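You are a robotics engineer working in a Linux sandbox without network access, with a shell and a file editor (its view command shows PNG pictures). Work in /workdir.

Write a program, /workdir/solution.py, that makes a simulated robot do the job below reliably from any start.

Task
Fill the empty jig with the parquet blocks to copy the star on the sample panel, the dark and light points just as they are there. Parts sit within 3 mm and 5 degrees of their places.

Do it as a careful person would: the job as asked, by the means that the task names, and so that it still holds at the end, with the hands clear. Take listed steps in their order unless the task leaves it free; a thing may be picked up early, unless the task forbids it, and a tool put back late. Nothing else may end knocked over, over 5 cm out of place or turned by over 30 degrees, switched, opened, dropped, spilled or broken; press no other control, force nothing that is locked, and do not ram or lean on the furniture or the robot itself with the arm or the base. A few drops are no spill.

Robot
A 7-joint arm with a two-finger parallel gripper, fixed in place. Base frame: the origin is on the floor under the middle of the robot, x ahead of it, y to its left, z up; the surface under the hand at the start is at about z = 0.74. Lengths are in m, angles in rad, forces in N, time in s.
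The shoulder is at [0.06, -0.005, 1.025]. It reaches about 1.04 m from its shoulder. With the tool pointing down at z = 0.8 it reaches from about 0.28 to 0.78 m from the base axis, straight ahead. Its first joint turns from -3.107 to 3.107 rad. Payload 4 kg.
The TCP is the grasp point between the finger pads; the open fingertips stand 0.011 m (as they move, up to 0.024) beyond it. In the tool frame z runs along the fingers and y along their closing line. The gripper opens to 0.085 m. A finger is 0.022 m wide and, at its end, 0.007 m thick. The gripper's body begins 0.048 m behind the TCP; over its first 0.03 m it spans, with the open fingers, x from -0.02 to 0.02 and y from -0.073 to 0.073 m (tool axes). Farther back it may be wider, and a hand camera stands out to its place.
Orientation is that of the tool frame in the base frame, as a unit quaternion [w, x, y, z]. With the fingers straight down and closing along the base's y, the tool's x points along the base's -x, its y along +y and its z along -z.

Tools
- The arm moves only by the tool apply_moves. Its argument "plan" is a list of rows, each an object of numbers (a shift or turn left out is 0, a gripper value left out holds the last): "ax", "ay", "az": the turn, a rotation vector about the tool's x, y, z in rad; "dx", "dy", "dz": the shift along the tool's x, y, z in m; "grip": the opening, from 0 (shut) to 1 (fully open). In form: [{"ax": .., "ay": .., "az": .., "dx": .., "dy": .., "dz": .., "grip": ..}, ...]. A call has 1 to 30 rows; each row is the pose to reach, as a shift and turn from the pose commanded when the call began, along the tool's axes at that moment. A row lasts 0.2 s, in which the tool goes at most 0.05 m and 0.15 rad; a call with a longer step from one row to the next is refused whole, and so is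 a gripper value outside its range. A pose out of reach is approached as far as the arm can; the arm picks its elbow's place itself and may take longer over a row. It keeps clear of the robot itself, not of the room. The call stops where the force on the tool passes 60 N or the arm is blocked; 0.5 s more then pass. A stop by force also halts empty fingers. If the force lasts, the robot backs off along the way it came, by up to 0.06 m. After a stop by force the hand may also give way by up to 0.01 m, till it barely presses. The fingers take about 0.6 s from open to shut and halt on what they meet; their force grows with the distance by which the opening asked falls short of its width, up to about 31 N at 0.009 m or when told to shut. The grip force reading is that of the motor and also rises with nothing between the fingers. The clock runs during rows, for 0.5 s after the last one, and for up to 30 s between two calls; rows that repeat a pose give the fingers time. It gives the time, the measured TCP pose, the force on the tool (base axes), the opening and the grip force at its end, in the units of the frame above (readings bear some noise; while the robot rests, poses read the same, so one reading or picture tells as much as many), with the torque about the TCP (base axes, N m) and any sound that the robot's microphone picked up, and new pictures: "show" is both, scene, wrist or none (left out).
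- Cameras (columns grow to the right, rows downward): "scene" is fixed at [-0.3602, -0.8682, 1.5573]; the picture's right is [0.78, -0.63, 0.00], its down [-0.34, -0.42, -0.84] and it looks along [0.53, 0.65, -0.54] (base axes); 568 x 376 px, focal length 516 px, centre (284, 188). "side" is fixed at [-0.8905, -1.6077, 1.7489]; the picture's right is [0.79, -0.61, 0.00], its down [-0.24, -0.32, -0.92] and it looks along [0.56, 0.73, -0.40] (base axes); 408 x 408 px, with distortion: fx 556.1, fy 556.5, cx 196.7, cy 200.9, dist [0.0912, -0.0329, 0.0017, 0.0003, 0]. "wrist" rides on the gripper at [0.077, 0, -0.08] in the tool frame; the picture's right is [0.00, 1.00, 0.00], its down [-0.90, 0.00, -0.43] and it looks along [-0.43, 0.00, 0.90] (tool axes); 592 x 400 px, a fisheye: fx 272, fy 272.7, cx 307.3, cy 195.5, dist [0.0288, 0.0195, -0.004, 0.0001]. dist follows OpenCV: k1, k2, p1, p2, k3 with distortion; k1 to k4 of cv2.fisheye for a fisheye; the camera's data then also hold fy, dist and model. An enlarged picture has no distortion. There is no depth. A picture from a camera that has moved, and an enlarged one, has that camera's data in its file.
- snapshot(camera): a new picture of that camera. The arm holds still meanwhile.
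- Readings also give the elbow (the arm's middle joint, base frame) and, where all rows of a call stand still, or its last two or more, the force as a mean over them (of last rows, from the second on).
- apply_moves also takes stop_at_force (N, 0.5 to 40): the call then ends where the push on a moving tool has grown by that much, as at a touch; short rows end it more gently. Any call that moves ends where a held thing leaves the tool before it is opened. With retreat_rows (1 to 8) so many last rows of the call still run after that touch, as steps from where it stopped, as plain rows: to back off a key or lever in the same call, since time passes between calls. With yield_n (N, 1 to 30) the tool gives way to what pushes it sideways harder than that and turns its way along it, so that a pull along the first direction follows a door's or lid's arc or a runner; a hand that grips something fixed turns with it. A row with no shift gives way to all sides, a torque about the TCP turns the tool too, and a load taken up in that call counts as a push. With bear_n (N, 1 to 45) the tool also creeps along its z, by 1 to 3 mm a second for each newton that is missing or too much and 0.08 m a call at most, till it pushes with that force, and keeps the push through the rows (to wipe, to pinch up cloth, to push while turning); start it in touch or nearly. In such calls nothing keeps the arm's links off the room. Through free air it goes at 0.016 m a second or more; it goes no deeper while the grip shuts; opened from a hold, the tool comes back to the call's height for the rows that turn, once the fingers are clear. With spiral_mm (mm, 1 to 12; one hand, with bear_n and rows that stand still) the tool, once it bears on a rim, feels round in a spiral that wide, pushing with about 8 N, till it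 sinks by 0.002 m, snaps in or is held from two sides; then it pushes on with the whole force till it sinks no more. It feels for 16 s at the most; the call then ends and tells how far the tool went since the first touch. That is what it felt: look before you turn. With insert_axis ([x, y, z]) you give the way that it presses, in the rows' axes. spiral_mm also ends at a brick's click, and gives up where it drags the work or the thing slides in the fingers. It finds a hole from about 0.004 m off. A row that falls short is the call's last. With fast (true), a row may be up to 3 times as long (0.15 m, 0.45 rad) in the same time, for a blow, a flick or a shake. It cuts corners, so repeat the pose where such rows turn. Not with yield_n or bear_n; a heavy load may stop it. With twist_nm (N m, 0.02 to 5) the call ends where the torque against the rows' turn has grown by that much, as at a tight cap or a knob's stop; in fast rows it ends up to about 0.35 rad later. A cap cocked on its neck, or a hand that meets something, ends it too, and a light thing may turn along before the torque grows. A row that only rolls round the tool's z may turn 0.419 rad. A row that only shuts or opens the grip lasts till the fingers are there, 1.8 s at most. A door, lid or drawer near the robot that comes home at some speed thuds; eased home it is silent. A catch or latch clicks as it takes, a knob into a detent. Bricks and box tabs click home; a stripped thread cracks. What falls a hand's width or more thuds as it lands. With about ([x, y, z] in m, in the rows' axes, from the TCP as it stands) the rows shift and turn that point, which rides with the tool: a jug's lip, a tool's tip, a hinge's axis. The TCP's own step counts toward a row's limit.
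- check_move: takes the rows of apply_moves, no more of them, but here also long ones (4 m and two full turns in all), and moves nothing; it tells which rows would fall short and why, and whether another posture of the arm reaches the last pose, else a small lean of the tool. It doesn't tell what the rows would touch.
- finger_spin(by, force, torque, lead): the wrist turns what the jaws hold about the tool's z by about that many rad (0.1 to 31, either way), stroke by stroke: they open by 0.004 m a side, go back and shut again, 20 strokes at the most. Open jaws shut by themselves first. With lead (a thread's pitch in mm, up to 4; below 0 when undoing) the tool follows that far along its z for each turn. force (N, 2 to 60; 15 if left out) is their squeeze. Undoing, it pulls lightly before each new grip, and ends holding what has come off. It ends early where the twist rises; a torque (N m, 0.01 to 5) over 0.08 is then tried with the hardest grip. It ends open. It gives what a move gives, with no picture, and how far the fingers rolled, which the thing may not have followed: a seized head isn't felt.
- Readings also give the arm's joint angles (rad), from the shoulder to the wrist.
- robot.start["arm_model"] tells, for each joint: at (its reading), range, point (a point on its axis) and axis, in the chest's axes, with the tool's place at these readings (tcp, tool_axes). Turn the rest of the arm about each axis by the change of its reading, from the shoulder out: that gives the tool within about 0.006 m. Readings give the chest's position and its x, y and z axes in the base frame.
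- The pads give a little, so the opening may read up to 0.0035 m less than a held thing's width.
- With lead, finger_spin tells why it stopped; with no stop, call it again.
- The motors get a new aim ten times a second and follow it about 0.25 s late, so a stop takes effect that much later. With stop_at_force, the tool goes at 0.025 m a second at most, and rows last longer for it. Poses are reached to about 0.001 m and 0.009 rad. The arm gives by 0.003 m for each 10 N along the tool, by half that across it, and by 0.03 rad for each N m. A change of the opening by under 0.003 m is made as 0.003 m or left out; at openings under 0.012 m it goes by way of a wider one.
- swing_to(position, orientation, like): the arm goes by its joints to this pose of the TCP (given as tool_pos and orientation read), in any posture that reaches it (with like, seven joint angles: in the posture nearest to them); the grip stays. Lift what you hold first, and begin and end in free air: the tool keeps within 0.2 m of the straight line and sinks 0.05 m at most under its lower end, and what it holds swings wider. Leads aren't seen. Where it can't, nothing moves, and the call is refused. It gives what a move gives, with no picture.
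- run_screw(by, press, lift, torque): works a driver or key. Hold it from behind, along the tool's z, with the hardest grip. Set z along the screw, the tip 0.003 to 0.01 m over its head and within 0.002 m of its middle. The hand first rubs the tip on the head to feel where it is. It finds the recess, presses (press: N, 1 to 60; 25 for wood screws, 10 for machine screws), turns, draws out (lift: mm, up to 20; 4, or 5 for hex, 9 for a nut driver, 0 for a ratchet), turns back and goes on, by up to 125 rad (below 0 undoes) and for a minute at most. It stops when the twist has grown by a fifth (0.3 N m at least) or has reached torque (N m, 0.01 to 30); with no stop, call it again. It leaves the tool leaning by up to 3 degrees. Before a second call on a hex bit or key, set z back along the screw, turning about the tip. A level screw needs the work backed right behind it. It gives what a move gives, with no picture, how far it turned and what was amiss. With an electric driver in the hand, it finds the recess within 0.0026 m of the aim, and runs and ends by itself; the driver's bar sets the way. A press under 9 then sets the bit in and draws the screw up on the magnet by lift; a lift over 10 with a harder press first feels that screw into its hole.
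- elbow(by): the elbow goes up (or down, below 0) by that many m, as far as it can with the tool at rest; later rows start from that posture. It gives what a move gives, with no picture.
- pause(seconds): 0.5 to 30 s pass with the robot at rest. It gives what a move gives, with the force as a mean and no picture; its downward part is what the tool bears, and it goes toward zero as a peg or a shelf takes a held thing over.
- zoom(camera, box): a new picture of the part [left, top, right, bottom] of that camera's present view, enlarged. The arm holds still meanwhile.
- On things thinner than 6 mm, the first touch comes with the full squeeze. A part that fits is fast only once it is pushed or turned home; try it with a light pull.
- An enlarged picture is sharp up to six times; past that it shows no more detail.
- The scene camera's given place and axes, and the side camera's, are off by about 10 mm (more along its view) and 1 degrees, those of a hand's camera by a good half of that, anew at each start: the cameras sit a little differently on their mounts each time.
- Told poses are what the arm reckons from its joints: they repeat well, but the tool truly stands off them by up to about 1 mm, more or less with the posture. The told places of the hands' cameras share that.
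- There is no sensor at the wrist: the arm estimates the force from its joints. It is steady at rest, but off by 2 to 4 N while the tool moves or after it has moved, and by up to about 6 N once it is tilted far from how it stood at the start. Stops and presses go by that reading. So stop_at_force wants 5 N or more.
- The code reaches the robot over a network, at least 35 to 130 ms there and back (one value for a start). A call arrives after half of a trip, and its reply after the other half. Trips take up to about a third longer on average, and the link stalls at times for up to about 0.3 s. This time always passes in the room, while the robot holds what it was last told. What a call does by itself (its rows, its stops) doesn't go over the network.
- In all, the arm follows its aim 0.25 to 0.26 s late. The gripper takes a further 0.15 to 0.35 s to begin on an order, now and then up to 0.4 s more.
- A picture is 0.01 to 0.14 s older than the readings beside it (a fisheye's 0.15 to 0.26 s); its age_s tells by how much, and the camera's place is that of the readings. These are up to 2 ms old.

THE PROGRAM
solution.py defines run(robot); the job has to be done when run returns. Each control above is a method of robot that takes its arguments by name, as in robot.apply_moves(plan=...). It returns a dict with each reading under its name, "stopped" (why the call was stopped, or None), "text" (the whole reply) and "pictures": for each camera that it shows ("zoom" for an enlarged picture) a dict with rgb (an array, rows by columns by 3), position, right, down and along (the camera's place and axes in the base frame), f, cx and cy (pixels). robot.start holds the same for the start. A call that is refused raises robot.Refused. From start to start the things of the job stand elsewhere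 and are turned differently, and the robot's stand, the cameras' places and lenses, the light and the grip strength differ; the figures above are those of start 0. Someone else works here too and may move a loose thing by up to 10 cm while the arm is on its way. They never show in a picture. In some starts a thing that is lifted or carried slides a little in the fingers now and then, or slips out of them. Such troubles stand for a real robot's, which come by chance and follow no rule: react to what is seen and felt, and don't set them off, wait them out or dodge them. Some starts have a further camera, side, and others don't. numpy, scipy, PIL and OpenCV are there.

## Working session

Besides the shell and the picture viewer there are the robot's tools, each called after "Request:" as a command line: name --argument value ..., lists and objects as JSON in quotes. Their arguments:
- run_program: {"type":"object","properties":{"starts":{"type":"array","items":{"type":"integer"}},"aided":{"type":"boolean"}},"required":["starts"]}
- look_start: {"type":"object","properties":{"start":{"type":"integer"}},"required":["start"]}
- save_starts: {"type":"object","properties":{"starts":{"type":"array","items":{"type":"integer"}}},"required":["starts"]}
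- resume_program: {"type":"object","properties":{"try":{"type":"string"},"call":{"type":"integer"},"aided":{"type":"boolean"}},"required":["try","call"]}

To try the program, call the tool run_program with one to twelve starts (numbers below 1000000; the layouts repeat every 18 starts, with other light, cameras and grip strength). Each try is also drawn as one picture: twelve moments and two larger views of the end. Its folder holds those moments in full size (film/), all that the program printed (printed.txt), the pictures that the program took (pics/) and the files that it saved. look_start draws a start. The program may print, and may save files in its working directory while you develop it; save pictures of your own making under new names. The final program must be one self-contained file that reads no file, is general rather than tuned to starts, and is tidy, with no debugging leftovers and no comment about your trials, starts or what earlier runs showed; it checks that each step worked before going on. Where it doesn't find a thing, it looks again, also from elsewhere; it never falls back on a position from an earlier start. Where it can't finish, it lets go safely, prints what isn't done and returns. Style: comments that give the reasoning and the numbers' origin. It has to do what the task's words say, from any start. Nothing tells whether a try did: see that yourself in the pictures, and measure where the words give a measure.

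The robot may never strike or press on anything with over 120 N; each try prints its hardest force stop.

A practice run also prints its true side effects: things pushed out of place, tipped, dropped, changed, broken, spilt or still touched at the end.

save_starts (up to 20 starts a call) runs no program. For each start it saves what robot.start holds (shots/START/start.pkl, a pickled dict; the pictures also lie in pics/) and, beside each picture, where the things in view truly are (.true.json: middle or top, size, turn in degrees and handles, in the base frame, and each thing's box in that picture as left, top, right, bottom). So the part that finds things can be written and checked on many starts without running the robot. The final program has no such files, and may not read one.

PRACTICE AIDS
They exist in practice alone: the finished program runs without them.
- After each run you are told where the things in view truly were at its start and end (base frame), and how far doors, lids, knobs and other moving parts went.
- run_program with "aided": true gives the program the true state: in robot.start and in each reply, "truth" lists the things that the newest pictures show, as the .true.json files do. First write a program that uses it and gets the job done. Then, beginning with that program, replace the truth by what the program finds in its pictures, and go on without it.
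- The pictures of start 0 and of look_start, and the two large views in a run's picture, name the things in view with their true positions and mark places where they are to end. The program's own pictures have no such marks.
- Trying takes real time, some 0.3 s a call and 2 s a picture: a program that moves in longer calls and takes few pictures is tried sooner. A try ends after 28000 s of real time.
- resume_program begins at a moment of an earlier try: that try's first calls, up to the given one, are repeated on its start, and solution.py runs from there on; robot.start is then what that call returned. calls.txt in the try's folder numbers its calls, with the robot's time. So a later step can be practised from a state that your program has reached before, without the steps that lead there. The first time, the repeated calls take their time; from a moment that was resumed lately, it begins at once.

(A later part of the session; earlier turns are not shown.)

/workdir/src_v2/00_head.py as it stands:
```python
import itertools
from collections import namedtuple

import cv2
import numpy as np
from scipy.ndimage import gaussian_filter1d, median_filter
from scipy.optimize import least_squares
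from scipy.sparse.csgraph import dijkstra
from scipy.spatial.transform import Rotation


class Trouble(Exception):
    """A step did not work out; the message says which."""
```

```bash
cd /workdir && wc -l src/*.py && cat src/00_head.py src/10_geometry.py src/20_parts.py src/30_view.py
```

```text
   15 src/00_head.py
  171 src/10_geometry.py
  125 src/20_parts.py
  165 src/30_view.py
  258 src/40_find.py
  116 src/45_stray.py
  168 src/50_arm.py
  168 src/60_room.py
  640 src/70_job.py
 1826 total
import itertools
from collections import Counter, namedtuple

import cv2
import numpy as np
from scipy.ndimage import gaussian_filter1d, median_filter
from scipy.optimize import least_squares
from scipy.sparse.csgraph import dijkstra
from scipy.spatial.transform import Rotation


class Trouble(Exception):
    """A step did not work out; the message says which."""


# ---------------------------------------------------------------- geometry

UP = np.array([0.0, 0.0, 1.0])


def turn(vector):
    """Rotation matrix of a rotation vector."""
    return Rotation.from_rotvec(vector).as_matrix()


def turn_vector(matrix):
    return Rotation.from_matrix(matrix).as_rotvec()


def wrap(angle, period=2 * np.pi):
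    return (angle + period / 2) % period - period / 2


def heading(angle):
    return np.array([np.cos(angle), np.sin(angle), 0.0])


class Pose:
    """A place p and axes R (columns). pose @ pose chains, pose(points) maps points."""

    def __init__(self, p=(0, 0, 0), R=None):
        self.p = np.array(p, float)
        self.R = np.eye(3) if R is None else np.array(R, float)

    @staticmethod
    def flat(x, y, z, yaw):
        return Pose((x, y, z), turn(UP * yaw))

    def __matmul__(self, other):
        return Pose(self.p + self.R @ other.p, self.R @ other.R)

    def __call__(self, points):
        return np.asarray(points) @ self.R.T + self.p

    def inverse(self):
        return Pose(-self.R.T @ self.p, self.R.T)

    def shifted(self, by):
        return Pose(self.p + by, self.R)

    def at_height(self, z):
        return Pose((self.p[0], self.p[1], z), self.R)

    def nudged(self, step):
        """Shifted and turned by six numbers along and about its own axes."""
        return self @ Pose(step[:3], turn(step[3:]))

    def step_to(self, other):
        """The six numbers that nudge this pose into the other."""
        relative = self.inverse() @ other
        return np.r_[relative.p, turn_vector(relative.R)]

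    @property
    def yaw(self):
        return np.arctan2(self.R[1, 0], self.R[0, 0])

    @property
    def tilt(self):
        """Angle of the z axis from the vertical, whether it points up or down."""
        return np.arccos(min(1.0, abs(self.R[2, 2])))


# A stance is a tool pose as six numbers: x, y, z, the yaw of the camera's side, and the lean
# of the fingers from straight down as a rotation vector's x and y. The yaw is not wrapped, so
# a straight line between two stances never winds the last joint past its end.
FINGERS_DOWN = np.diag([1.0, -1.0, -1.0])


def stance_axes(stances):
    stances = np.atleast_2d(stances)
    lean = np.c_[stances[:, 4:], np.zeros(len(stances))]
    return turn(lean) @ turn(np.outer(stances[:, 3], UP)) @ FINGERS_DOWN


def pose_of(stance):
    return Pose(stance[:3], stance_axes(stance)[0])


def stance_of(pose, yaw_near):
    axis = np.cross(-UP, pose.R[:, 2])
    lean = axis / np.sinc(pose.tilt / np.pi)
    yaw = Pose(R=turn(-lean) @ pose.R).yaw
    return np.r_[pose.p, yaw_near + wrap(yaw - yaw_near), lean[:2]]


def raised(stance, by):
    return stance + np.r_[0, 0, by, 0, 0, 0]


def at_height(stance, z):
    return raised(stance, z - stance[2])


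def between(start, end, shift, angle):
    """Stances from just after start to end, at most `shift` and `angle` apart."""
    way = end - start
    count = int(np.ceil(max(np.linalg.norm(way[:3]) / shift, np.linalg.norm(way[3:]) / angle, 1e-6)))
    return start + np.outer(np.arange(1, count + 1) / count, way)


def rectangle(x0, x1, y0, y1):
    return np.array([[x0, y0], [x1, y0], [x1, y1], [x0, y1]], float)


class Prism:
    """A convex outline (anticlockwise) drawn out along z from low to high."""

    def __init__(self, outline, low, high):
        self.outline, self.low, self.high = np.array(outline, float), low, high
        count = len(self.outline)
        sides = np.roll(self.outline, -1, 0) - self.outline
        outward = np.c_[sides[:, 1], -sides[:, 0]] / np.linalg.norm(sides, axis=1)[:, None]
        # Faces: the sides, then the top, then the underside.
        self.normals = np.vstack([np.c_[outward, np.zeros(count)], UP, -UP])
        self.offsets = np.r_[(outward * self.outline).sum(1), high, -low]
        self.top = np.c_[self.outline, np.full(count, high)]
        self.foot = np.c_[self.outline, np.full(count, low)]
        self.corners = np.vstack([self.top, self.foot])

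    def distance(self, points):
        """How far points lie outside (never overstated; below 0 inside)."""
        gaps = points @ self.normals.T - self.offsets
        side, end = gaps[..., :-2].max(-1), gaps[..., -2:].max(-1)
        return np.hypot(np.maximum(side, 0), np.maximum(end, 0)) + np.minimum(np.maximum(side, end), 0)

    def hides(self, eye, points, margin=0.0):
        """Which points cannot be seen from the eye, were the prism larger by the margin."""
        room = self.offsets + margin - self.normals @ eye
        rate = (points - eye) @ self.normals.T
        rate = np.where(np.abs(rate) < 1e-12, 1e-12, rate)
        share = room / rate
        enter = np.where(rate < 0, share, 0).max(-1)
        leave = np.where(rate > 0, share, 1).min(-1)
        return enter < np.minimum(leave, 1)

    def edges_seen(self, eye, pixel):
        """The level edges on view from an eye above, as pairs of end points."""
        ends = zip(self.top, np.roll(self.top, -1, 0))
        return [edge for a, b in ends if np.linalg.norm(b - a) > 0.01
                for edge in wall_edges(a, b, self.high - self.low, eye, pixel)]


def wall_edges(a, b, height, eye, pixel):
    """What shows of the top edge a-b and the foot of a wall that faces to the right of it."""
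    outward = np.cross(b - a, UP) / np.linalg.norm(b - a)
    sight = eye - (a + b) / 2
    apparent = height * (outward @ sight) / np.linalg.norm(sight) / pixel
    if apparent < 0.3:
        return [(a, b)]
    if apparent < 2.5:  # the two edges would blur into one
        return []
    return [(a, b), (a - UP * height, b - UP * height)]


def points_along(edges, spacing, trim):
    """Evenly spaced points on edges, with each one's direction and the number of its edge."""
    points, directions, numbers = [], [], []
    for number, (a, b) in enumerate(edges):
        length = np.linalg.norm(b - a)
        steps = np.linspace(trim, length - trim, max(2, int((length - 2 * trim) / spacing) + 1))
        points.append(a + np.outer(steps, (b - a) / length))
        directions.append(np.tile((b - a) / length, (len(steps), 1)))
        numbers.append(np.full(len(steps), number))
    return np.vstack(points), np.vstack(directions), np.concatenate(numbers)


# ---------------------------------------------------------------- the parts and the hand
# Sizes were measured in enlarged hand-camera pictures and with the gripper.

BENCH_Z = 0.740
THICKNESS = 0.022
FLOOR_Z = BENCH_Z + 0.012  # the jig's floor
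FRAME_Z = BENCH_Z + 0.022  # the top of its frame
LAID_Z = FLOOR_Z + THICKNESS  # the top of a block in the jig
INNER, OUTER = 0.08917, 0.10377  # half widths of the frame
SIDE = 0.052  # side of the pattern's squares and diamonds
SQUARE, DIAMOND, TRIANGLE = 0.0512, 0.0360, 0.0358  # widths across; a triangle's is its height
EIGHTH = np.pi / 4


class Shape:
    """A kind of block. Its frame lies in the top face, midway between the fingers that hold it."""

    def __init__(self, outline, period, grips, spare_grips=()):
        self.period = period  # the least turn after which it looks the same
        # A grip is (closing direction, width, centre). Spare ones serve only to fetch a block.
        self.grips, self.spare_grips = list(grips), list(spare_grips)
        corners = []
        for before, at, after in zip(np.roll(outline, 1, 0), outline, np.roll(outline, -1, 0)):
            ways = np.array([(end - at) / np.linalg.norm(end - at) for end in (before, after)])
            if ways[0] @ ways[1] < 0.5:
                corners.append(at)
                continue
            # A sharp corner is rounded off. Its last 17 mm, 14 mm across, can be pinched.
            corners += list(at + 0.0013 * ways)
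            inward = ways.sum(0) / np.linalg.norm(ways.sum(0))
            self.spare_grips.append((np.arctan2(inward[0], -inward[1]), 0.014, at + 0.006 * inward))
        self.prism = Prism(corners, -THICKNESS, 0.0)
        self.radius = np.linalg.norm(corners, axis=1).max()
        # Its edges are rounded too, and so show in pictures 0.2 mm inside each face.
        sides = self.prism.normals[:-2, :2]
        before = np.roll(sides, 1, 0)
        mitres = (sides + before) / (1 + (sides * before).sum(1, keepdims=True))
        self.edges_seen = Prism(self.prism.outline - 0.0002 * mitres, 0.0002 - THICKNESS, -0.0002).edges_seen


def make_shapes():
    long, short = DIAMOND / 2 / np.sin(EIGHTH / 2), DIAMOND / 2 / np.cos(EIGHTH / 2)
    half, middle = TRIANGLE / 2, (0.0, 0.0)
    diamond = Shape(np.array([[long, 0], [0, short], [-long, 0], [0, -short]]), np.pi,
                    [(1.5 * EIGHTH, DIAMOND, middle), (2.5 * EIGHTH, DIAMOND, middle)])
    square = Shape(rectangle(-SQUARE / 2, SQUARE / 2, -SQUARE / 2, SQUARE / 2), np.pi / 2,
                   [(0.0, SQUARE, middle), (np.pi / 2, SQUARE, middle)],
                   [(k * np.pi / 2, SQUARE, 0.016 * heading((k + 1) * np.pi / 2)[:2]) for k in range(4)])
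    # A triangle has no parallel sides: it is held between its long side and its square
    # corner, or at a pinch between a short side and the sharp corner facing it.
    triangle = Shape(np.array([[half, -TRIANGLE], [half, TRIANGLE], [-half, 0]]), 2 * np.pi,
                     [(0.0, TRIANGLE - 0.0003, middle)],
                     [(side * EIGHTH, 0.0495, (0.002, side * (half - 0.0025))) for side in (1, -1)])
    return {"square": square, "triangle": triangle, "dark": diamond, "light": diamond}


SHAPES = make_shapes()
POINTS = ("dark", "light")  # the diamonds, which make the star's points

# The jig, in a frame on the middle of its rim's top.
JIG_BOX = Prism(rectangle(-OUTER, OUTER, -OUTER, OUTER), BENCH_Z - FRAME_Z, 0.0)
JIG_FLOOR = Prism(rectangle(-INNER, INNER, -INNER, INNER), BENCH_Z - FRAME_Z, FLOOR_Z - FRAME_Z)
JIG_BATTEN = Prism(rectangle(INNER, OUTER, -OUTER, OUTER), BENCH_Z - FRAME_Z, 0.0)
JIG_BRACKET = Prism(rectangle(OUTER, OUTER + 0.023, -0.012, 0.012), BENCH_Z - FRAME_Z, BENCH_Z - FRAME_Z + 0.006)
QUARTERS = [Pose.flat(0, 0, 0, k * np.pi / 2) for k in range(4)]


def star_places(size, wall):
    """(kind, pose) of the sixteen parts, with the diamonds' middles `size` from the centre."""
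    places = [("square", Pose.flat(wall - SQUARE / 2, wall - SQUARE / 2, 0, 0)),
              ("triangle", Pose.flat(wall - TRIANGLE / 2, 0, 0, 0))]
    places += [("dark", Pose.flat(*size * heading(yaw), yaw)) for yaw in (EIGHTH / 2, 3 * EIGHTH / 2)]
    return [(kind, quarter @ pose) for kind, pose in places for quarter in QUARTERS]


PATTERN = star_places(SIDE * np.cos(EIGHTH / 2), SIDE * (1 + np.sqrt(0.5)) - 0.0004)

# The sample, in a frame on the bench under its star with x away from the viewer: the panel
# leans at 60 degrees, and a wedge (side outline drawn across its width) encloses it all.
PANEL = Pose((0, 0, 0.104), turn((0, -np.pi / 3, 0)))
EASEL = Prism([(-0.072, 0), (0.128, 0), (0.098, 0.215), (0.072, 0.230), (-0.072, 0.006)], -0.106, 0.106)
EASEL_FRAME = Pose(R=turn((np.pi / 2, 0, 0)))

FULL_OPEN = 0.085


def fingertip(width):
    """How far the fingertips stand beyond the TCP: they swing on 57.5 mm links."""
    return np.sqrt(0.0575 ** 2 - (width / 2 - 0.0055) ** 2) - 0.0335


def finger_balls(width):
    """Balls (x, y, z, radius in the tool frame) that fill the two fingers."""
    tip, balls = fingertip(width), []
    for side in (-1, 1):
        balls += [(x, side * (width / 2 + y), tip - 0.002, 0.002)
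                  for x in (-0.009, -0.003, 0.003, 0.009) for y in (0.002, 0.005)]
        balls += [(x, side * (width / 2 + 0.007), tip - back, 0.007)
                  for x in (-0.004, 0.004) for back in (0.012, 0.022, 0.032)]
    return np.array(balls)


def body_balls(width):
    """Balls that fill the linkages, the gripper, the wrist and what is mounted on them."""
    tip, balls = fingertip(width), []
    for side in (-1, 1):
        balls += [(0, side * (width / 2 + 0.014), tip - 0.050, 0.020)]
        balls += [(0, side * (width / 4 + 0.034), tip - back, 0.022) for back in (0.07, 0.09)]
    balls += [(0, 0, -0.085, 0.040), (0, 0, -0.12, 0.046), (0, 0, -0.16, 0.046), (0, 0, -0.21, 0.046),
              (0, 0, -0.26, 0.050), (0, 0, -0.31, 0.060)]
    balls += [(0.084, 0, -0.095, 0.027), (-0.048, 0, -0.095, 0.028), (-0.048, 0, -0.125, 0.028)]
    balls += [(0.062, y, -0.152, 0.027) for y in (-0.025, 0, 0.025)]
    return np.array(balls)


def hand_screens(width):
    """Boxes (tool frame) round what the hand camera sees of the hand."""
    tip, boxes = fingertip(width), [Prism(rectangle(-0.03, 0.03, -0.05, 0.05), -0.12, -0.045)]
    for side in (-1, 1):
        for half, near, far, end in ((0.0125, -0.001, 0.016, tip + 0.0015), (0.021, -0.004, 0.04, tip - 0.034)):
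            y = sorted((side * (width / 2 + near), side * (width / 2 + far)))
            boxes.append(Prism(rectangle(-half, half, *y), -0.07, end))
    return boxes


# ---------------------------------------------------------------- pictures

class View:
    """A picture with its camera."""

    def __init__(self, picture):
        axes = np.array([picture["right"], picture["down"], picture["along"]], float).T
        self.told = Pose(picture["position"], Rotation.from_matrix(axes).as_matrix())
        self.pose = self.told  # where the camera truly is, as far as that is known
        self.tool, self.hand = None, []  # for the hand camera: the tool's pose, and what hides the view
        self.rgb = cv2.GaussianBlur(picture["rgb"].astype(np.float32), (0, 0), 0.6)
        self.size = np.array(self.rgb.shape[1::-1])
        self.f = np.array([picture["f"], picture.get("fy", picture["f"])], float)
        # The told centre counts from the picture's corner, arrays from the first pixel's middle.
        self.centre = np.array([picture["cx"], picture["cy"]], float) - 0.5
        self.model = picture.get("model") if picture.get("dist") is not None else None
        self.dist = picture.get("dist")

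    def project(self, points, pose=None):
        """Pixel coordinates of base-frame points; far off the picture if behind the lens."""
        pose = pose or self.pose
        local = (np.asarray(points) - pose.p) @ pose.R
        radius = np.maximum(np.hypot(local[..., 0], local[..., 1]), 1e-9)
        angle = np.arctan2(radius, local[..., 2])
        if self.model == "fisheye":
            square = angle ** 2
            k = self.dist
            reach = angle * (1 + square * (k[0] + square * (k[1] + square * (k[2] + square * k[3]))))
            limit = 1.08  # the lens's image circle ends a little farther out
        else:
            reach, limit = np.tan(np.minimum(angle, 1.4)), 1.4
            if self.model:
                reach, limit = reach * (1 + reach ** 2 * (self.dist[0] + reach ** 2 * self.dist[1])), 0.8
        reach = np.where(angle < limit, reach, 50.0)
        return local[..., :2] * (reach / radius)[..., None] * self.f + self.centre

    def sees(self, points, screens=(), border=2):
        """Which points are in the picture, hidden neither by the hand nor by the screens."""
        pixels = self.project(points)
        seen = ((pixels >= border) & (pixels <= self.size - 1 - border)).all(-1)
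        for prism, pose in self.hand + list(screens):
            into = pose.inverse()
            seen[seen] = ~prism.hides(into(self.pose.p), into(points[seen]))
        return seen

    def sample(self, pixels, image=None):
        """Colours at a rows-by-columns array of pixel coordinates."""
        pixels = pixels.astype(np.float32)
        return cv2.remap(self.rgb if image is None else image, pixels[..., 0], pixels[..., 1],
                         cv2.INTER_LINEAR, borderMode=cv2.BORDER_REPLICATE)

    def colour_at(self, points):
        return np.median(self.sample(self.project(points)[None])[0], axis=0)

    def pixel_size(self, point):
        return np.linalg.norm(point - self.pose.p) / self.f[0]


class EdgeScan:
    """The picture's contrast across the edges of a model, at many points along them."""

    STEP = 0.25  # pixels between samples across an edge

    def __init__(self, view, pose, edges, reach, screens=(), spacing=0.0015, trim=0.003):
        points, directions, numbers = points_along(edges, spacing, trim)
        seen = view.sees(pose(points), screens, border=4)
        self.view, self.share_seen = view, seen.mean()
        self.points, directions, self.numbers = points[seen], directions[seen], numbers[seen]
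        if not len(self.points):
            return
        self.pixels = view.project(pose(self.points))
        along = view.project(pose(self.points + 1e-3 * directions)) - self.pixels
        self.across = np.c_[along[:, 1], -along[:, 0]] / np.linalg.norm(along, axis=1)[:, None]
        half = int((reach / view.pixel_size(pose.p) + 3) / self.STEP)
        self.offsets = np.arange(-half, half + 1) * self.STEP
        colours = view.sample(self.pixels[:, None] + self.offsets[None, :, None] * self.across[:, None])
        # Averaging along each edge subdues grain; the root makes dark wood count like light wood.
        for number in np.unique(self.numbers):
            mine = self.numbers == number
            colours[mine] = gaussian_filter1d(colours[mine], 1.0, axis=0, mode="nearest")
        slope = gaussian_filter1d(colours, 0.6 / self.STEP, axis=1, order=1, mode="nearest") / self.STEP
        self.slope = np.linalg.norm(slope, axis=2)
        self.strength = self.slope / np.sqrt(colours.mean(2) + 10)

    def shifts(self, pose, camera=None):
        """How far, in pixels across the edges, the points move if the model stands at pose."""
        return ((self.view.project(pose(self.points), camera) - self.pixels) * self.across).sum(1)

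    def gradient(self, pose):
        return np.stack([self.shifts(pose.nudged(1e-4 * unit)) - self.shifts(pose) for unit in np.eye(6)], 1) / 1e-4

    def score(self, shifts, blur):
        """Mean edge evidence (0 to 1) for each row of shifts."""
        evidence = self.strength ** 2 / (self.strength ** 2 + 0.5 ** 2)
        evidence = gaussian_filter1d(evidence, blur / self.STEP, axis=1, mode="nearest")
        index = np.rint((shifts - self.offsets[0]) / self.STEP).astype(int).clip(0, len(self.offsets) - 1)
        return evidence[np.arange(len(self.points)), index].mean(-1)

    def peaks(self, shifts, window):
        """For each point the offset of the clearest edge near its shift, and a weight for it."""
        slope = self.slope
        is_peak = np.zeros(slope.shape, bool)
        is_peak[:, 1:-1] = (slope[:, 1:-1] >= slope[:, :-2]) & (slope[:, 1:-1] > slope[:, 2:])
        away = (self.offsets - shifts[:, None]) / window
        merit = is_peak * np.minimum(self.strength, 1.5) * np.exp(-away ** 2) * (np.abs(away) < 1.5)
        rows, best = np.arange(len(slope)), merit.argmax(1).clip(1, len(self.offsets) - 2)
        before, at, after = (slope[rows, best + k] for k in (-1, 0, 1))
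        between = 0.5 * (before - after) / np.minimum(before - 2 * at + after, -1e-6)
        strength = self.strength[rows, best] * (merit[rows, best] > 0)
        return self.offsets[best] + self.STEP * between.clip(-1, 1), np.clip((strength - 0.15) / 0.5, 0, 1)


def fit_edges(view, edges_of, prior, spread, screens=(), spacing=0.0015):
    """Pose of a model whose edges lie best on the picture's edges.

    edges_of(eye, pixel) lists the model's edges seen from an eye in its own frame. The pose is
    sought within `spread` (six numbers, along and about the model's own axes; 0 is fixed)
    of the prior. Gives the pose and the share of the model's edges that was found.
    """
    spread = np.array(spread, float)
    pixel = view.pixel_size(prior.p)
    edges = edges_of(prior.inverse()(view.pose.p), pixel)
    if not edges:
        return prior, 0.0
    extent = max(np.linalg.norm(end) for edge in edges for end in edge)
    reach = np.linalg.norm(spread[:3]) + extent * np.linalg.norm(spread[3:])
    scan = EdgeScan(view, prior, edges, reach, screens, spacing)
    if len(scan.points) < 12:
        return prior, 0.0

    # Coarse search over all edges at once, so that one wrong edge cannot capture the fit.
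    gradient = scan.gradient(prior)
    random = np.random.default_rng(0)
    best = np.zeros((1, 6))
    for scale in (1.0, 0.4, 0.2, 0.1):
        steps = np.repeat(best, 2400 // len(best), 0)
        steps = (steps + scale * spread * random.uniform(-1, 1, steps.shape)).clip(-spread, spread)
        steps = np.vstack([best, steps])
        blur = max(0.5, 0.15 * scale * np.abs(gradient * spread).sum(1).mean())
        away = ((steps / np.maximum(spread, 1e-9)) ** 2).sum(1)
        merit = scan.score(steps @ gradient.T, blur) * (1 - 0.02 * away)
        best = steps[np.argsort(-merit)[:12]]
    pose = prior.nudged(best[0])

    # Least squares on the edges found. Neighbouring points err together, so each counts
    # as good to a pixel only, against a prior that is good to half the spread.
    free = spread > 0
    stiffness = (2 / spread[free]) ** 2
    for window in (2.5, 1.5):
        scan = EdgeScan(view, pose, edges, 3 * pixel, screens, spacing)
        if len(scan.points) < 12:
            return prior, 0.0
        found, trust = scan.peaks(np.zeros(len(scan.points)), window)
        gradient = scan.gradient(pose)[:, free]
        for _ in range(5):
            miss = found - scan.shifts(pose)
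            weight = trust / (1 + (miss / (0.4 * window)) ** 2)
            step = np.zeros(6)
            step[free] = np.linalg.solve(gradient.T @ (gradient * weight[:, None]) + np.diag(stiffness),
                                         gradient.T @ (weight * miss) - stiffness * prior.step_to(pose)[free])
            pose = pose.nudged(step)
    on_edge = np.abs(found - scan.shifts(pose)) < max(1.0, 0.0003 / pixel)  # edges are rounded by 0.3 mm
    return pose, float(np.mean((trust > 0.1) & on_edge))
```

```bash
cd /workdir && cat src/40_find.py src/45_stray.py
```

```text
# ---------------------------------------------------------------- finding things

class Grid:
    """A square grid in plan; rows run along its y, columns along its x."""

    def __init__(self, centre, half, cell, yaw=0.0):
        self.frame, self.cell = Pose.flat(centre[0], centre[1], 0, yaw), cell
        self.middle = int(half / cell)
        axis = np.arange(-self.middle, self.middle + 1) * cell
        x, y = np.meshgrid(axis, axis)
        self.ground = self.frame(np.dstack([x, y, np.zeros_like(x)]))

    def at(self, z):
        return self.ground + UP * z

    def cell_of(self, points):
        """Column and row of points."""
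        return (points[..., :2] - self.frame.p[:2]) @ self.frame.R[:2, :2] / self.cell + self.middle


def warmth(rgb):
    """Red against blue: high on wood, whatever its brightness."""
    return np.log((rgb[..., 0] + 6) / (rgb[..., 2] + 6))


def lightness(rgb):
    return np.log(rgb.mean(-1) + 6)


def ramp(value, low, high):
    return np.clip((value - low) / (high - low), 0, 1)


def find_jig(view, near, reach):
    """A score and the rough pose of the jig: a square ring of wood round a bare floor."""
    cell, best = 0.004, (0.0, None)
    wood = (warmth(view.rgb) + 0.3 * lightness(view.rgb)).astype(np.float32)
    ring = int(round((INNER + OUTER) / 2 / cell))
    for yaw in np.radians(np.arange(0, 90, 5)):
        points = Grid(near, reach + 2 * OUTER, cell, yaw).at(FRAME_Z)
        seen = view.sees(points).astype(np.float32)
        image = view.sample(view.project(points), wood)
        total = []
        for axis, size in ((0, (2 * ring - 8, 3)), (1, (3, 2 * ring - 8))):
            share = cv2.blur(seen, size)
            bar = cv2.blur(image * seen, size) / np.maximum(share, 1e-3)
            ridge = (bar - np.maximum(np.roll(bar, 5, axis), np.roll(bar, -5, axis))).clip(0, 0.4)
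            ridge *= np.minimum(np.roll(share, 5, axis), np.roll(share, -5, axis)) > 0.3
            total += [np.roll(ridge, way * ring, axis) for way in (1, -1)]
        score = np.sort(total, 0)[:3].mean(0)  # the best side is left out: single bars abound
        index = np.unravel_index(score.argmax(), score.shape)
        if score[index] > best[0]:
            best = (float(score[index]), Pose.flat(*points[index], yaw))
    return best


def jig_edges(eye, pixel):
    rim = np.c_[rectangle(-INNER, INNER, -INNER, INNER), np.zeros(4)]
    inside = [edge for a, b in zip(rim, np.roll(rim, 1, 0))
              for edge in wall_edges(a, b, FRAME_Z - FLOOR_Z, eye, pixel)]
    return JIG_BOX.edges_seen(eye, pixel) + inside


def calibrate(views, guesses, spread, screens=()):
    """The hand camera's mount and the jig's pose that agree best with the jig's edges in all views."""
    sightings = []
    for view, guess in zip(views, guesses):
        pose, quality = fit_edges(view, jig_edges, guess, spread, screens, 0.003)
        if quality > 0.6:
            pixel = view.pixel_size(pose.p)
            scan = EdgeScan(view, pose, jig_edges(pose.inverse()(view.pose.p), pixel), 3 * pixel, screens, 0.003)
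            sightings.append((scan, *scan.peaks(np.zeros(len(scan.points)), 1.5)))
    if len(sightings) < 3:
        raise Trouble("the jig could not be measured")

    def unpack(x):
        return Pose().nudged(x[:6]), Pose.flat(*x[6:8], FRAME_Z, x[8]), x[9:].reshape(-1, 3)

    def misses(x):
        # The mount is told to about 6 mm and 0.012 rad, the arm's place at each view to 0.5 mm.
        mount, jig, slips = unpack(x)
        pixels = [np.sqrt(trust) * (scan.shifts(jig, (scan.view.told @ mount).shifted(slip)) - found)
                  for (scan, found, trust), slip in zip(sightings, slips)]
        return np.r_[np.concatenate(pixels), x[:3] / 0.006, x[3:6] / 0.012, x[9:] / 0.0005]

    first = np.r_[np.zeros(6), guesses[0].p[:2], guesses[0].yaw, np.zeros(3 * len(sightings))]
    mount, jig, _ = unpack(least_squares(misses, first, loss="soft_l1", x_scale=0.001).x)
    for view in views:
        view.pose = view.told @ mount
    return mount, jig


def star_edges(eye, pixel):
    """The seams round the sample's points, which are laid without gaps."""
    top = SHAPES["dark"].prism.top * SIDE * np.sin(EIGHTH) / DIAMOND
    return [(pose(a), pose(b)) for _, pose in PATTERN[8:]
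            for a, b in zip(top, np.roll(top, -1, 0)) if np.linalg.norm(b - a) > 0.01]


def find_easel(view, near):
    """Pose of the sample's easel and the fit's quality: a star of pale and dark wood in oak."""
    grid = Grid(near, 0.5, 0.006)
    spots = PANEL(np.array([pose([along, 0, 0]) for kind, pose in PATTERN
                            for along in ((-0.02, 0.02) if kind == "dark" else (0.0,))]))
    colours = [view.sample(view.project(grid.at(BENCH_Z + spot[2]))) for spot in spots]
    layers = np.array([(warmth(rgb), lightness(rgb)) for rgb in colours])
    guesses = []
    for yaw in np.radians(np.arange(0, 360, 6)):
        shifts = np.rint(spots @ turn(UP * yaw).T / grid.cell).astype(int)
        warm, light = np.stack([np.roll(layer, (-y, -x), (1, 2)) for layer, (x, y, _) in zip(layers, shifts)], 1)
        oak = warm[:8].mean(0) - warm[:8].std(0) - warm[8:].mean(0)
        inner, outer = light[8::2], light[9::2]
        score = np.minimum(oak, (inner + outer).std(0) / 2 - np.abs(inner - outer).mean(0))
        index = np.unravel_index(score.argmax(), score.shape)
        guesses.append((score[index], Pose.flat(*grid.at(BENCH_Z)[index], yaw)))
    fits = [fit_edges(view, star_edges, guess @ PANEL, (0.012, 0.012, 0.012, 0.1, 0.02, 0.06), spacing=0.003)
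            for score, guess in sorted(guesses, key=lambda guess: -guess[0])[:3] if score > 0.15]
    panel, quality = max(fits, key=lambda fit: fit[1], default=(PANEL, 0.0))
    easel = panel @ PANEL.inverse()
    return Pose.flat(*easel.p[:2], BENCH_Z, easel.yaw), quality


def read_points(view, panel):
    """The kinds of the star's eight points, or None unless four are plainly darker than the rest."""
    spots = [(panel @ pose)(SHAPES["dark"].prism.top * 0.4) for _, pose in PATTERN[8:]]
    if not view.sees(np.vstack(spots)).all():
        return None
    light = np.array([lightness(view.colour_at(points)) for points in spots])
    darker, lighter = np.sort(light)[3:5]
    return ["dark" if value <= darker else "light" for value in light] if lighter - darker > 0.3 else None


def find_bench(views, jig):
    """For each of the jig's four sides: how far off the dark mat ends, and the warmth beyond."""
    grid = Grid(jig.p, 0.7, 0.004, jig.yaw)
    points, sums = grid.at(BENCH_Z), 0.0
    for view in views:
        rgb = view.sample(view.project(points))
        usable = view.sees(points) & (warmth(rgb) < 0.2)  # wood does not mark the bench's end
        light, warm, usable = (np.array([np.rot90(image, k) for k in range(4)])
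                               for image in (lightness(rgb), warmth(rgb), usable))
        both = usable[..., 4:] & usable[..., :-4]
        rise = (light[..., 4:] - light[..., :-4]).clip(-0.1, 0.3)
        sums = sums + np.array([(value * both).sum(1) for value in (rise, warm[..., 4:], 1.0)])
    reach = (np.arange(sums.shape[2]) + 2 - grid.middle) * grid.cell
    rise = gaussian_filter1d(sums[0] / (sums[2] + 60), 1.0, axis=1) * (reach > OUTER + 0.03)
    if rise.max(1).min() < 0.05:
        raise Trouble("the bench's edges could not be made out")
    return [(reach[end], warm[end:end + 12].sum() / count[end:end + 12].sum())
            for end, warm, count in zip(rise.argmax(1), sums[1], sums[2])]


class Block:
    def __init__(self, kind, pose):
        self.kind, self.pose, self.shape = kind, pose, SHAPES[kind]

    @property
    def solid(self):
        return self.shape.prism, self.pose

    @property
    def corners(self):
        return self.pose(self.shape.prism.corners)

    @property
    def middle(self):
        return self.pose((0, 0, -THICKNESS / 2))

    @property
    def on_bench(self):
        """Whether it lies flat on the bench itself."""
        return self.corners[:, 2].max() < BENCH_Z + THICKNESS + 0.002

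    @property
    def on_edge(self):
        """Whether it stands too steeply to be grasped and laid flat."""
        return self.pose.tilt > 1.0


def footprints(views, grid, screens):
    """How surely a piece of wood as thick as a block lies on each cell of the bench.

    A block's image, cast on the planes of its top and of its foot, overlaps just in its footprint.
    """
    planes = [grid.at(BENCH_Z + THICKNESS - 0.001), grid.at(BENCH_Z + 0.001)]
    total = count = np.zeros(grid.ground.shape[:2])
    for view in views:
        seen = view.sees(planes[0], screens) & view.sees(planes[1])
        if not seen.any():
            continue
        pixels = [view.project(plane) for plane in planes]
        warm, light = warmth(view.rgb), lightness(view.rgb)
        light[warm < -0.2] = np.percentile(view.sample(pixels[1], light)[seen], 30)  # blue is no wood
        ground = view.sample(pixels[1], light)
        ground[~seen] = np.median(ground[seen])
        coarse = cv2.resize(ground, None, fx=grid.cell / 0.015, fy=grid.cell / 0.015, interpolation=cv2.INTER_AREA)
        mat = cv2.resize(median_filter(coarse, 9), ground.shape[::-1])
        # Oak and walnut are warmer than the grey mat (by 0.22 at least), and their blurred edge
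        # lies at half their warmth. Maple may bleach out, but is lighter by 0.6 at least.
        warm /= np.maximum(0.55 * cv2.dilate(warm, np.ones((7, 7))), 0.16)
        wood = [np.maximum(ramp(view.sample(at, warm), 0.7, 1.3), ramp(view.sample(at, light) - mat, 0.35, 0.55))
                for at in pixels]
        weight = seen / np.linalg.norm(planes[0] - view.pose.p, axis=2) ** 6  # near views count most
        total, count = total + weight * np.minimum(*wood), count + weight
    return ((total + 0.004) / (count + 0.01)).astype(np.float32)


def outline_matches(image, grid, kind):
    """(score, block) wherever the kind's outline is filled with wood and a band round it is not."""
    shape = SHAPES[kind]
    stencil = Grid((0, 0), shape.radius + 0.008, grid.cell).at(-THICKNESS / 2)
    best, best_yaw = np.full(image.shape, -1, np.float32), np.zeros(image.shape)
    for yaw in np.arange(0, shape.period - 0.01, np.pi / 24):
        outside = shape.prism.distance(stencil @ turn(UP * yaw))
        inside, band = outside < -0.001, (outside > 0.001) & (outside < 0.007)
        score = cv2.filter2D(image, -1, (inside / inside.sum() - band / band.sum()).astype(np.float32))
        best_yaw[score > best] = yaw
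        best = np.maximum(best, score)
    peaks = np.argwhere((best > 0.45) & (best == cv2.dilate(best, np.ones((7, 7)))))
    tops = grid.at(BENCH_Z + THICKNESS)
    return [(best[i, j], Block(kind, Pose.flat(*tops[i, j], grid.frame.yaw + best_yaw[i, j]))) for i, j in peaks]


def kind_by_colour(view, block):
    """The kind that a block's outline and the colour of its top make it, or None if they clash.

    Hues hold under any exposure: green exceeds blue by 0.33 or more (in logs) on oak and by
    under 0.3 on the others; red exceeds green by 0.2 or more on walnut, under 0.13 on maple.
    """
    red, green, blue = np.log(view.colour_at(block.pose(block.shape.prism.top * 0.4)) + 6)
    if block.kind in ("square", "triangle"):
        return block.kind if green - blue > 0.25 else None
    if green - blue > 0.42:
        return None
    return "dark" if red - green > 0.165 + 0.2 * (green - np.log(150)) else "light"


def find_blocks(views, grid, screens, plausible):
    """The blocks that lie flat on the bench within the grid, best first."""
    image, found = footprints(views, grid, screens), []
    for score, block in [match for kind in ("square", "triangle", "dark") for match in outline_matches(image, grid, kind)]:
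        witnesses = [view for view in views if view.sees(block.corners, screens).mean() > 0.7]
        if not witnesses or not plausible(block):
            continue
        view = min(witnesses, key=lambda view: view.pixel_size(block.pose.p))
        block.pose, quality = fit_edges(view, block.shape.edges_seen, block.pose,
                                        (0.005, 0.005, 0, 0, 0, 0.13), screens)
        block.kind = kind_by_colour(view, block)
        if block.kind and quality > 0.5:
            # A triangle also fits into the corner of a larger block, so it yields to a close rival.
            found.append((score + quality - 0.1 * (block.kind == "triangle"), block))
    blocks = []
    for merit, block in sorted(found, key=lambda match: -match[0]):
        if merit > 1.2 and all(np.linalg.norm(block.pose.p - other.pose.p) > 0.032 for other in blocks):
            blocks.append(block)
    return blocks


# ---------------------------------------------------------------- finding a fallen block

class Overlay:
    """A picture cast on a level plane, where straight edges are straight, with what it shows of a block."""

    WAYS = 8  # edge directions told apart

    def __init__(self, view, grid, kind, known):
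        self.eye, self.grid = view.pose.p, grid
        plane = grid.at(FRAME_Z)
        rgb, seen = view.sample(view.project(plane)), view.sees(plane)
        # On the root of the brightness, wood grain slopes by under 0.1 a millimetre and edges by more.
        root, unit = np.sqrt(rgb + 10), 1000 * 0.001 / (8 * grid.cell)
        slopes = [cv2.Sobel(root, cv2.CV_32F, *order) * unit for order in ((1, 0), (0, 1))]
        edges = (cv2.Canny(*(slope.astype(np.int16) for slope in slopes), 80, 160, L2gradient=True) > 0) & seen
        normal = np.angle(((slopes[0] + 1j * slopes[1]) ** 2).sum(2)) / 2
        explained = np.zeros(edges.shape, np.uint8)
        for prism, pose in known:
            for edge in prism.edges_seen(pose.inverse()(self.eye), 1e-6):
                cv2.polylines(explained, [np.rint(self.cast(pose(edge))).astype(np.int32)], False, 1, 4)

        def distances(mask):
            along = [mask & (np.abs(wrap(normal - k * np.pi / self.WAYS, np.pi)) < 0.35) for k in range(self.WAYS)]
            return np.array([cv2.distanceTransform(np.uint8(~edge), cv2.DIST_L2, 3) for edge in along]) * grid.cell

        self.to_new, self.to_any, self.seen = distances(edges & (explained == 0)), distances(edges), seen
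        red, green, blue = np.moveaxis(np.log(rgb + 6), -1, 0)
        oak, walnut = ramp(green - blue, 0.25, 0.38), ramp(red - green - 0.2 * (green - np.log(150)), 0.13, 0.2)
        wood = np.maximum(ramp(red - blue, 0.08, 0.18), ramp(green, np.log(225), np.log(245)))
        match = {"dark": walnut * ramp(green - blue, 0.5, 0.4), "light": wood * (1 - walnut)}.get(kind, oak)
        self.match = np.where(seen, match, 0.5)

    def cast(self, points):
        """Column and row at which points show."""
        scale = (self.eye[2] - FRAME_Z) / (self.eye[2] - points[..., 2:])
        return self.grid.cell_of(self.eye[:2] + (points[..., :2] - self.eye[:2]) * scale)

    def evidence(self, blur):
        """By direction: 1 on an edge that nothing known explains, less on others, 0 far from any."""
        new, any_edge = (1 / (1 + (distance / blur) ** 2) for distance in (self.to_new, self.to_any))
        return np.where(self.seen, np.maximum(new, 0.5 * any_edge), 0.35)


def look_up(image, cells, *layer):
    column, row = np.moveaxis(np.rint(cells).astype(np.int32).clip(0, image.shape[-1] - 1), -1, 0)
    return image[(*layer, row, column)]


def find_stray(views, kind, near, reach, known):
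    """A block lying anyhow near a point, among the known solids, and how well it fits (0 to 1).

    Random resting poses are scored by how their edges and colour agree with all views; the
    best are varied and thinned out, with the edges looked at ever more sharply.
    """
    prism, random = SHAPES[kind].prism, np.random.default_rng(0)
    grid = Grid(near, reach + 0.07, 0.0007)
    overlays = [Overlay(view, grid, kind, known) for view in views]
    corners, count = prism.corners + UP * THICKNESS / 2, len(prism.top)
    # Each edge as its two corners and the two faces that meet in it.
    sides = [k for k in range(count) if np.linalg.norm(prism.top[k] - prism.top[(k + 1) % count]) > 0.01]
    edges = np.array([(k + low * count, (k + 1) % count + low * count, k, count + low) for k in sides for low in (0, 1)]
                     + [(k, k + count, k, before) for k, before in zip(sides, np.roll(sides, 1))])
    offsets = prism.offsets + prism.normals[:, 2] * THICKNESS / 2
    shares = np.linspace(0.12, 0.88, 5)[:, None]

    def score(places, axes, maps):
        """The evidence gathered, and its mean."""
        points = places[:, None] + corners @ axes.transpose(0, 2, 1)
        gain = length = colour = 0.0
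        for overlay, evidence in zip(overlays, maps):
            facing = np.einsum("nj,njk->nk", overlay.eye - places, axes) @ prism.normals.T > offsets
            cast = overlay.cast(points).astype(np.float32)
            start, way = cast[:, edges[:, 0]], cast[:, edges[:, 1]] - cast[:, edges[:, 0]]
            direction = np.rint(np.arctan2(way[..., 0], -way[..., 1]) / np.pi * Overlay.WAYS).astype(int) % Overlay.WAYS
            found = look_up(evidence, start[:, :, None] + shares * way[:, :, None], direction[..., None]).mean(2)
            weight = np.linalg.norm(way, axis=2) * (facing[:, edges[:, 2]] | facing[:, edges[:, 3]])
            gain, length = gain + (weight * found).sum(1), length + weight.sum(1)
            colour += look_up(overlay.match, 0.4 * cast.mean(1, keepdims=True) + 0.6 * cast[:, :count]).mean(1) / len(overlays)
        return 0.7 * gain / length + 0.3 * colour

    ground = np.full(grid.ground.shape[:2], BENCH_Z, np.float32)
    for solid, pose in sorted(known, key=lambda thing: thing[1](thing[0].corners)[:, 2].max()):
        points = pose(solid.corners)
        cv2.fillConvexPoly(ground, cv2.convexHull(np.rint(grid.cell_of(points)).astype(np.int32)), points[:, 2].max())
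    ground = cv2.erode(ground, np.ones((5, 5)))
    skin = np.vstack([np.linspace(corners[a], corners[b], 6) for a, b in edges[:, :2]] + [corners * (0.5, 0.5, 1)])

    # Poses start where the wood's colour shows: lying flat, leaning, or standing on a side.
    total = 30000
    odds = np.min([cv2.blur(overlay.match, (15, 15)) for overlay in overlays], 0).clip(0.05, 1) ** 2
    odds *= np.linalg.norm((grid.ground - near)[..., :2], axis=2) < reach
    places = grid.ground.reshape(-1, 3)[random.choice(odds.size, total, p=odds.ravel() / odds.sum())]
    tilt = random.uniform(-0.5, 1.0, total).clip(0)
    hinge = random.uniform(0, 2 * np.pi, total)
    lean = tilt[:, None] * np.c_[np.cos(hinge), np.sin(hinge), np.zeros(total)]
    lean[:total // 6] = np.cross(prism.normals[random.choice(sides, total // 6)], -UP) * np.pi / 2
    axes = turn(np.outer(random.uniform(0, 2 * np.pi, total), UP)) @ turn(lean)
    points = places[:, None] + skin @ axes.transpose(0, 2, 1)
    places[:, 2] = (look_up(ground, grid.cell_of(points)) - points[..., 2]).max(1)
    merit = score(places, axes, [overlay.evidence(0.004) for overlay in overlays])

    for keep, blur in ((400, 0.004), (300, 0.003), (150, 0.0025), (80, 0.002), (40, 0.0015), (20, 0.001), (8, 0.001), (3, 0.001)):
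        best, maps = np.argsort(-merit)[:keep], [overlay.evidence(blur) for overlay in overlays]
        places, axes, brood = places[best], axes[best], 3000 // keep
        for _ in range(3):
            steps = random.normal(0, blur, (keep, brood, 6)) * random.random((keep, brood, 1))
            steps[:, 0] = 0
            tried = (places[:, None] + steps[..., :3]).reshape(-1, 3)
            turned = turn(steps[..., 3:].reshape(-1, 3) / 0.025) @ np.repeat(axes, brood, 0)
            merit = score(tried, turned, maps)
            best = merit.reshape(keep, brood).argmax(1) + brood * np.arange(keep)
            places, axes, merit = tried[best], turned[best], merit[best]
    best = merit.argmax()
    return Block(kind, Pose(places[best], axes[best]) @ Pose(UP * THICKNESS / 2)), float(merit[best])
```

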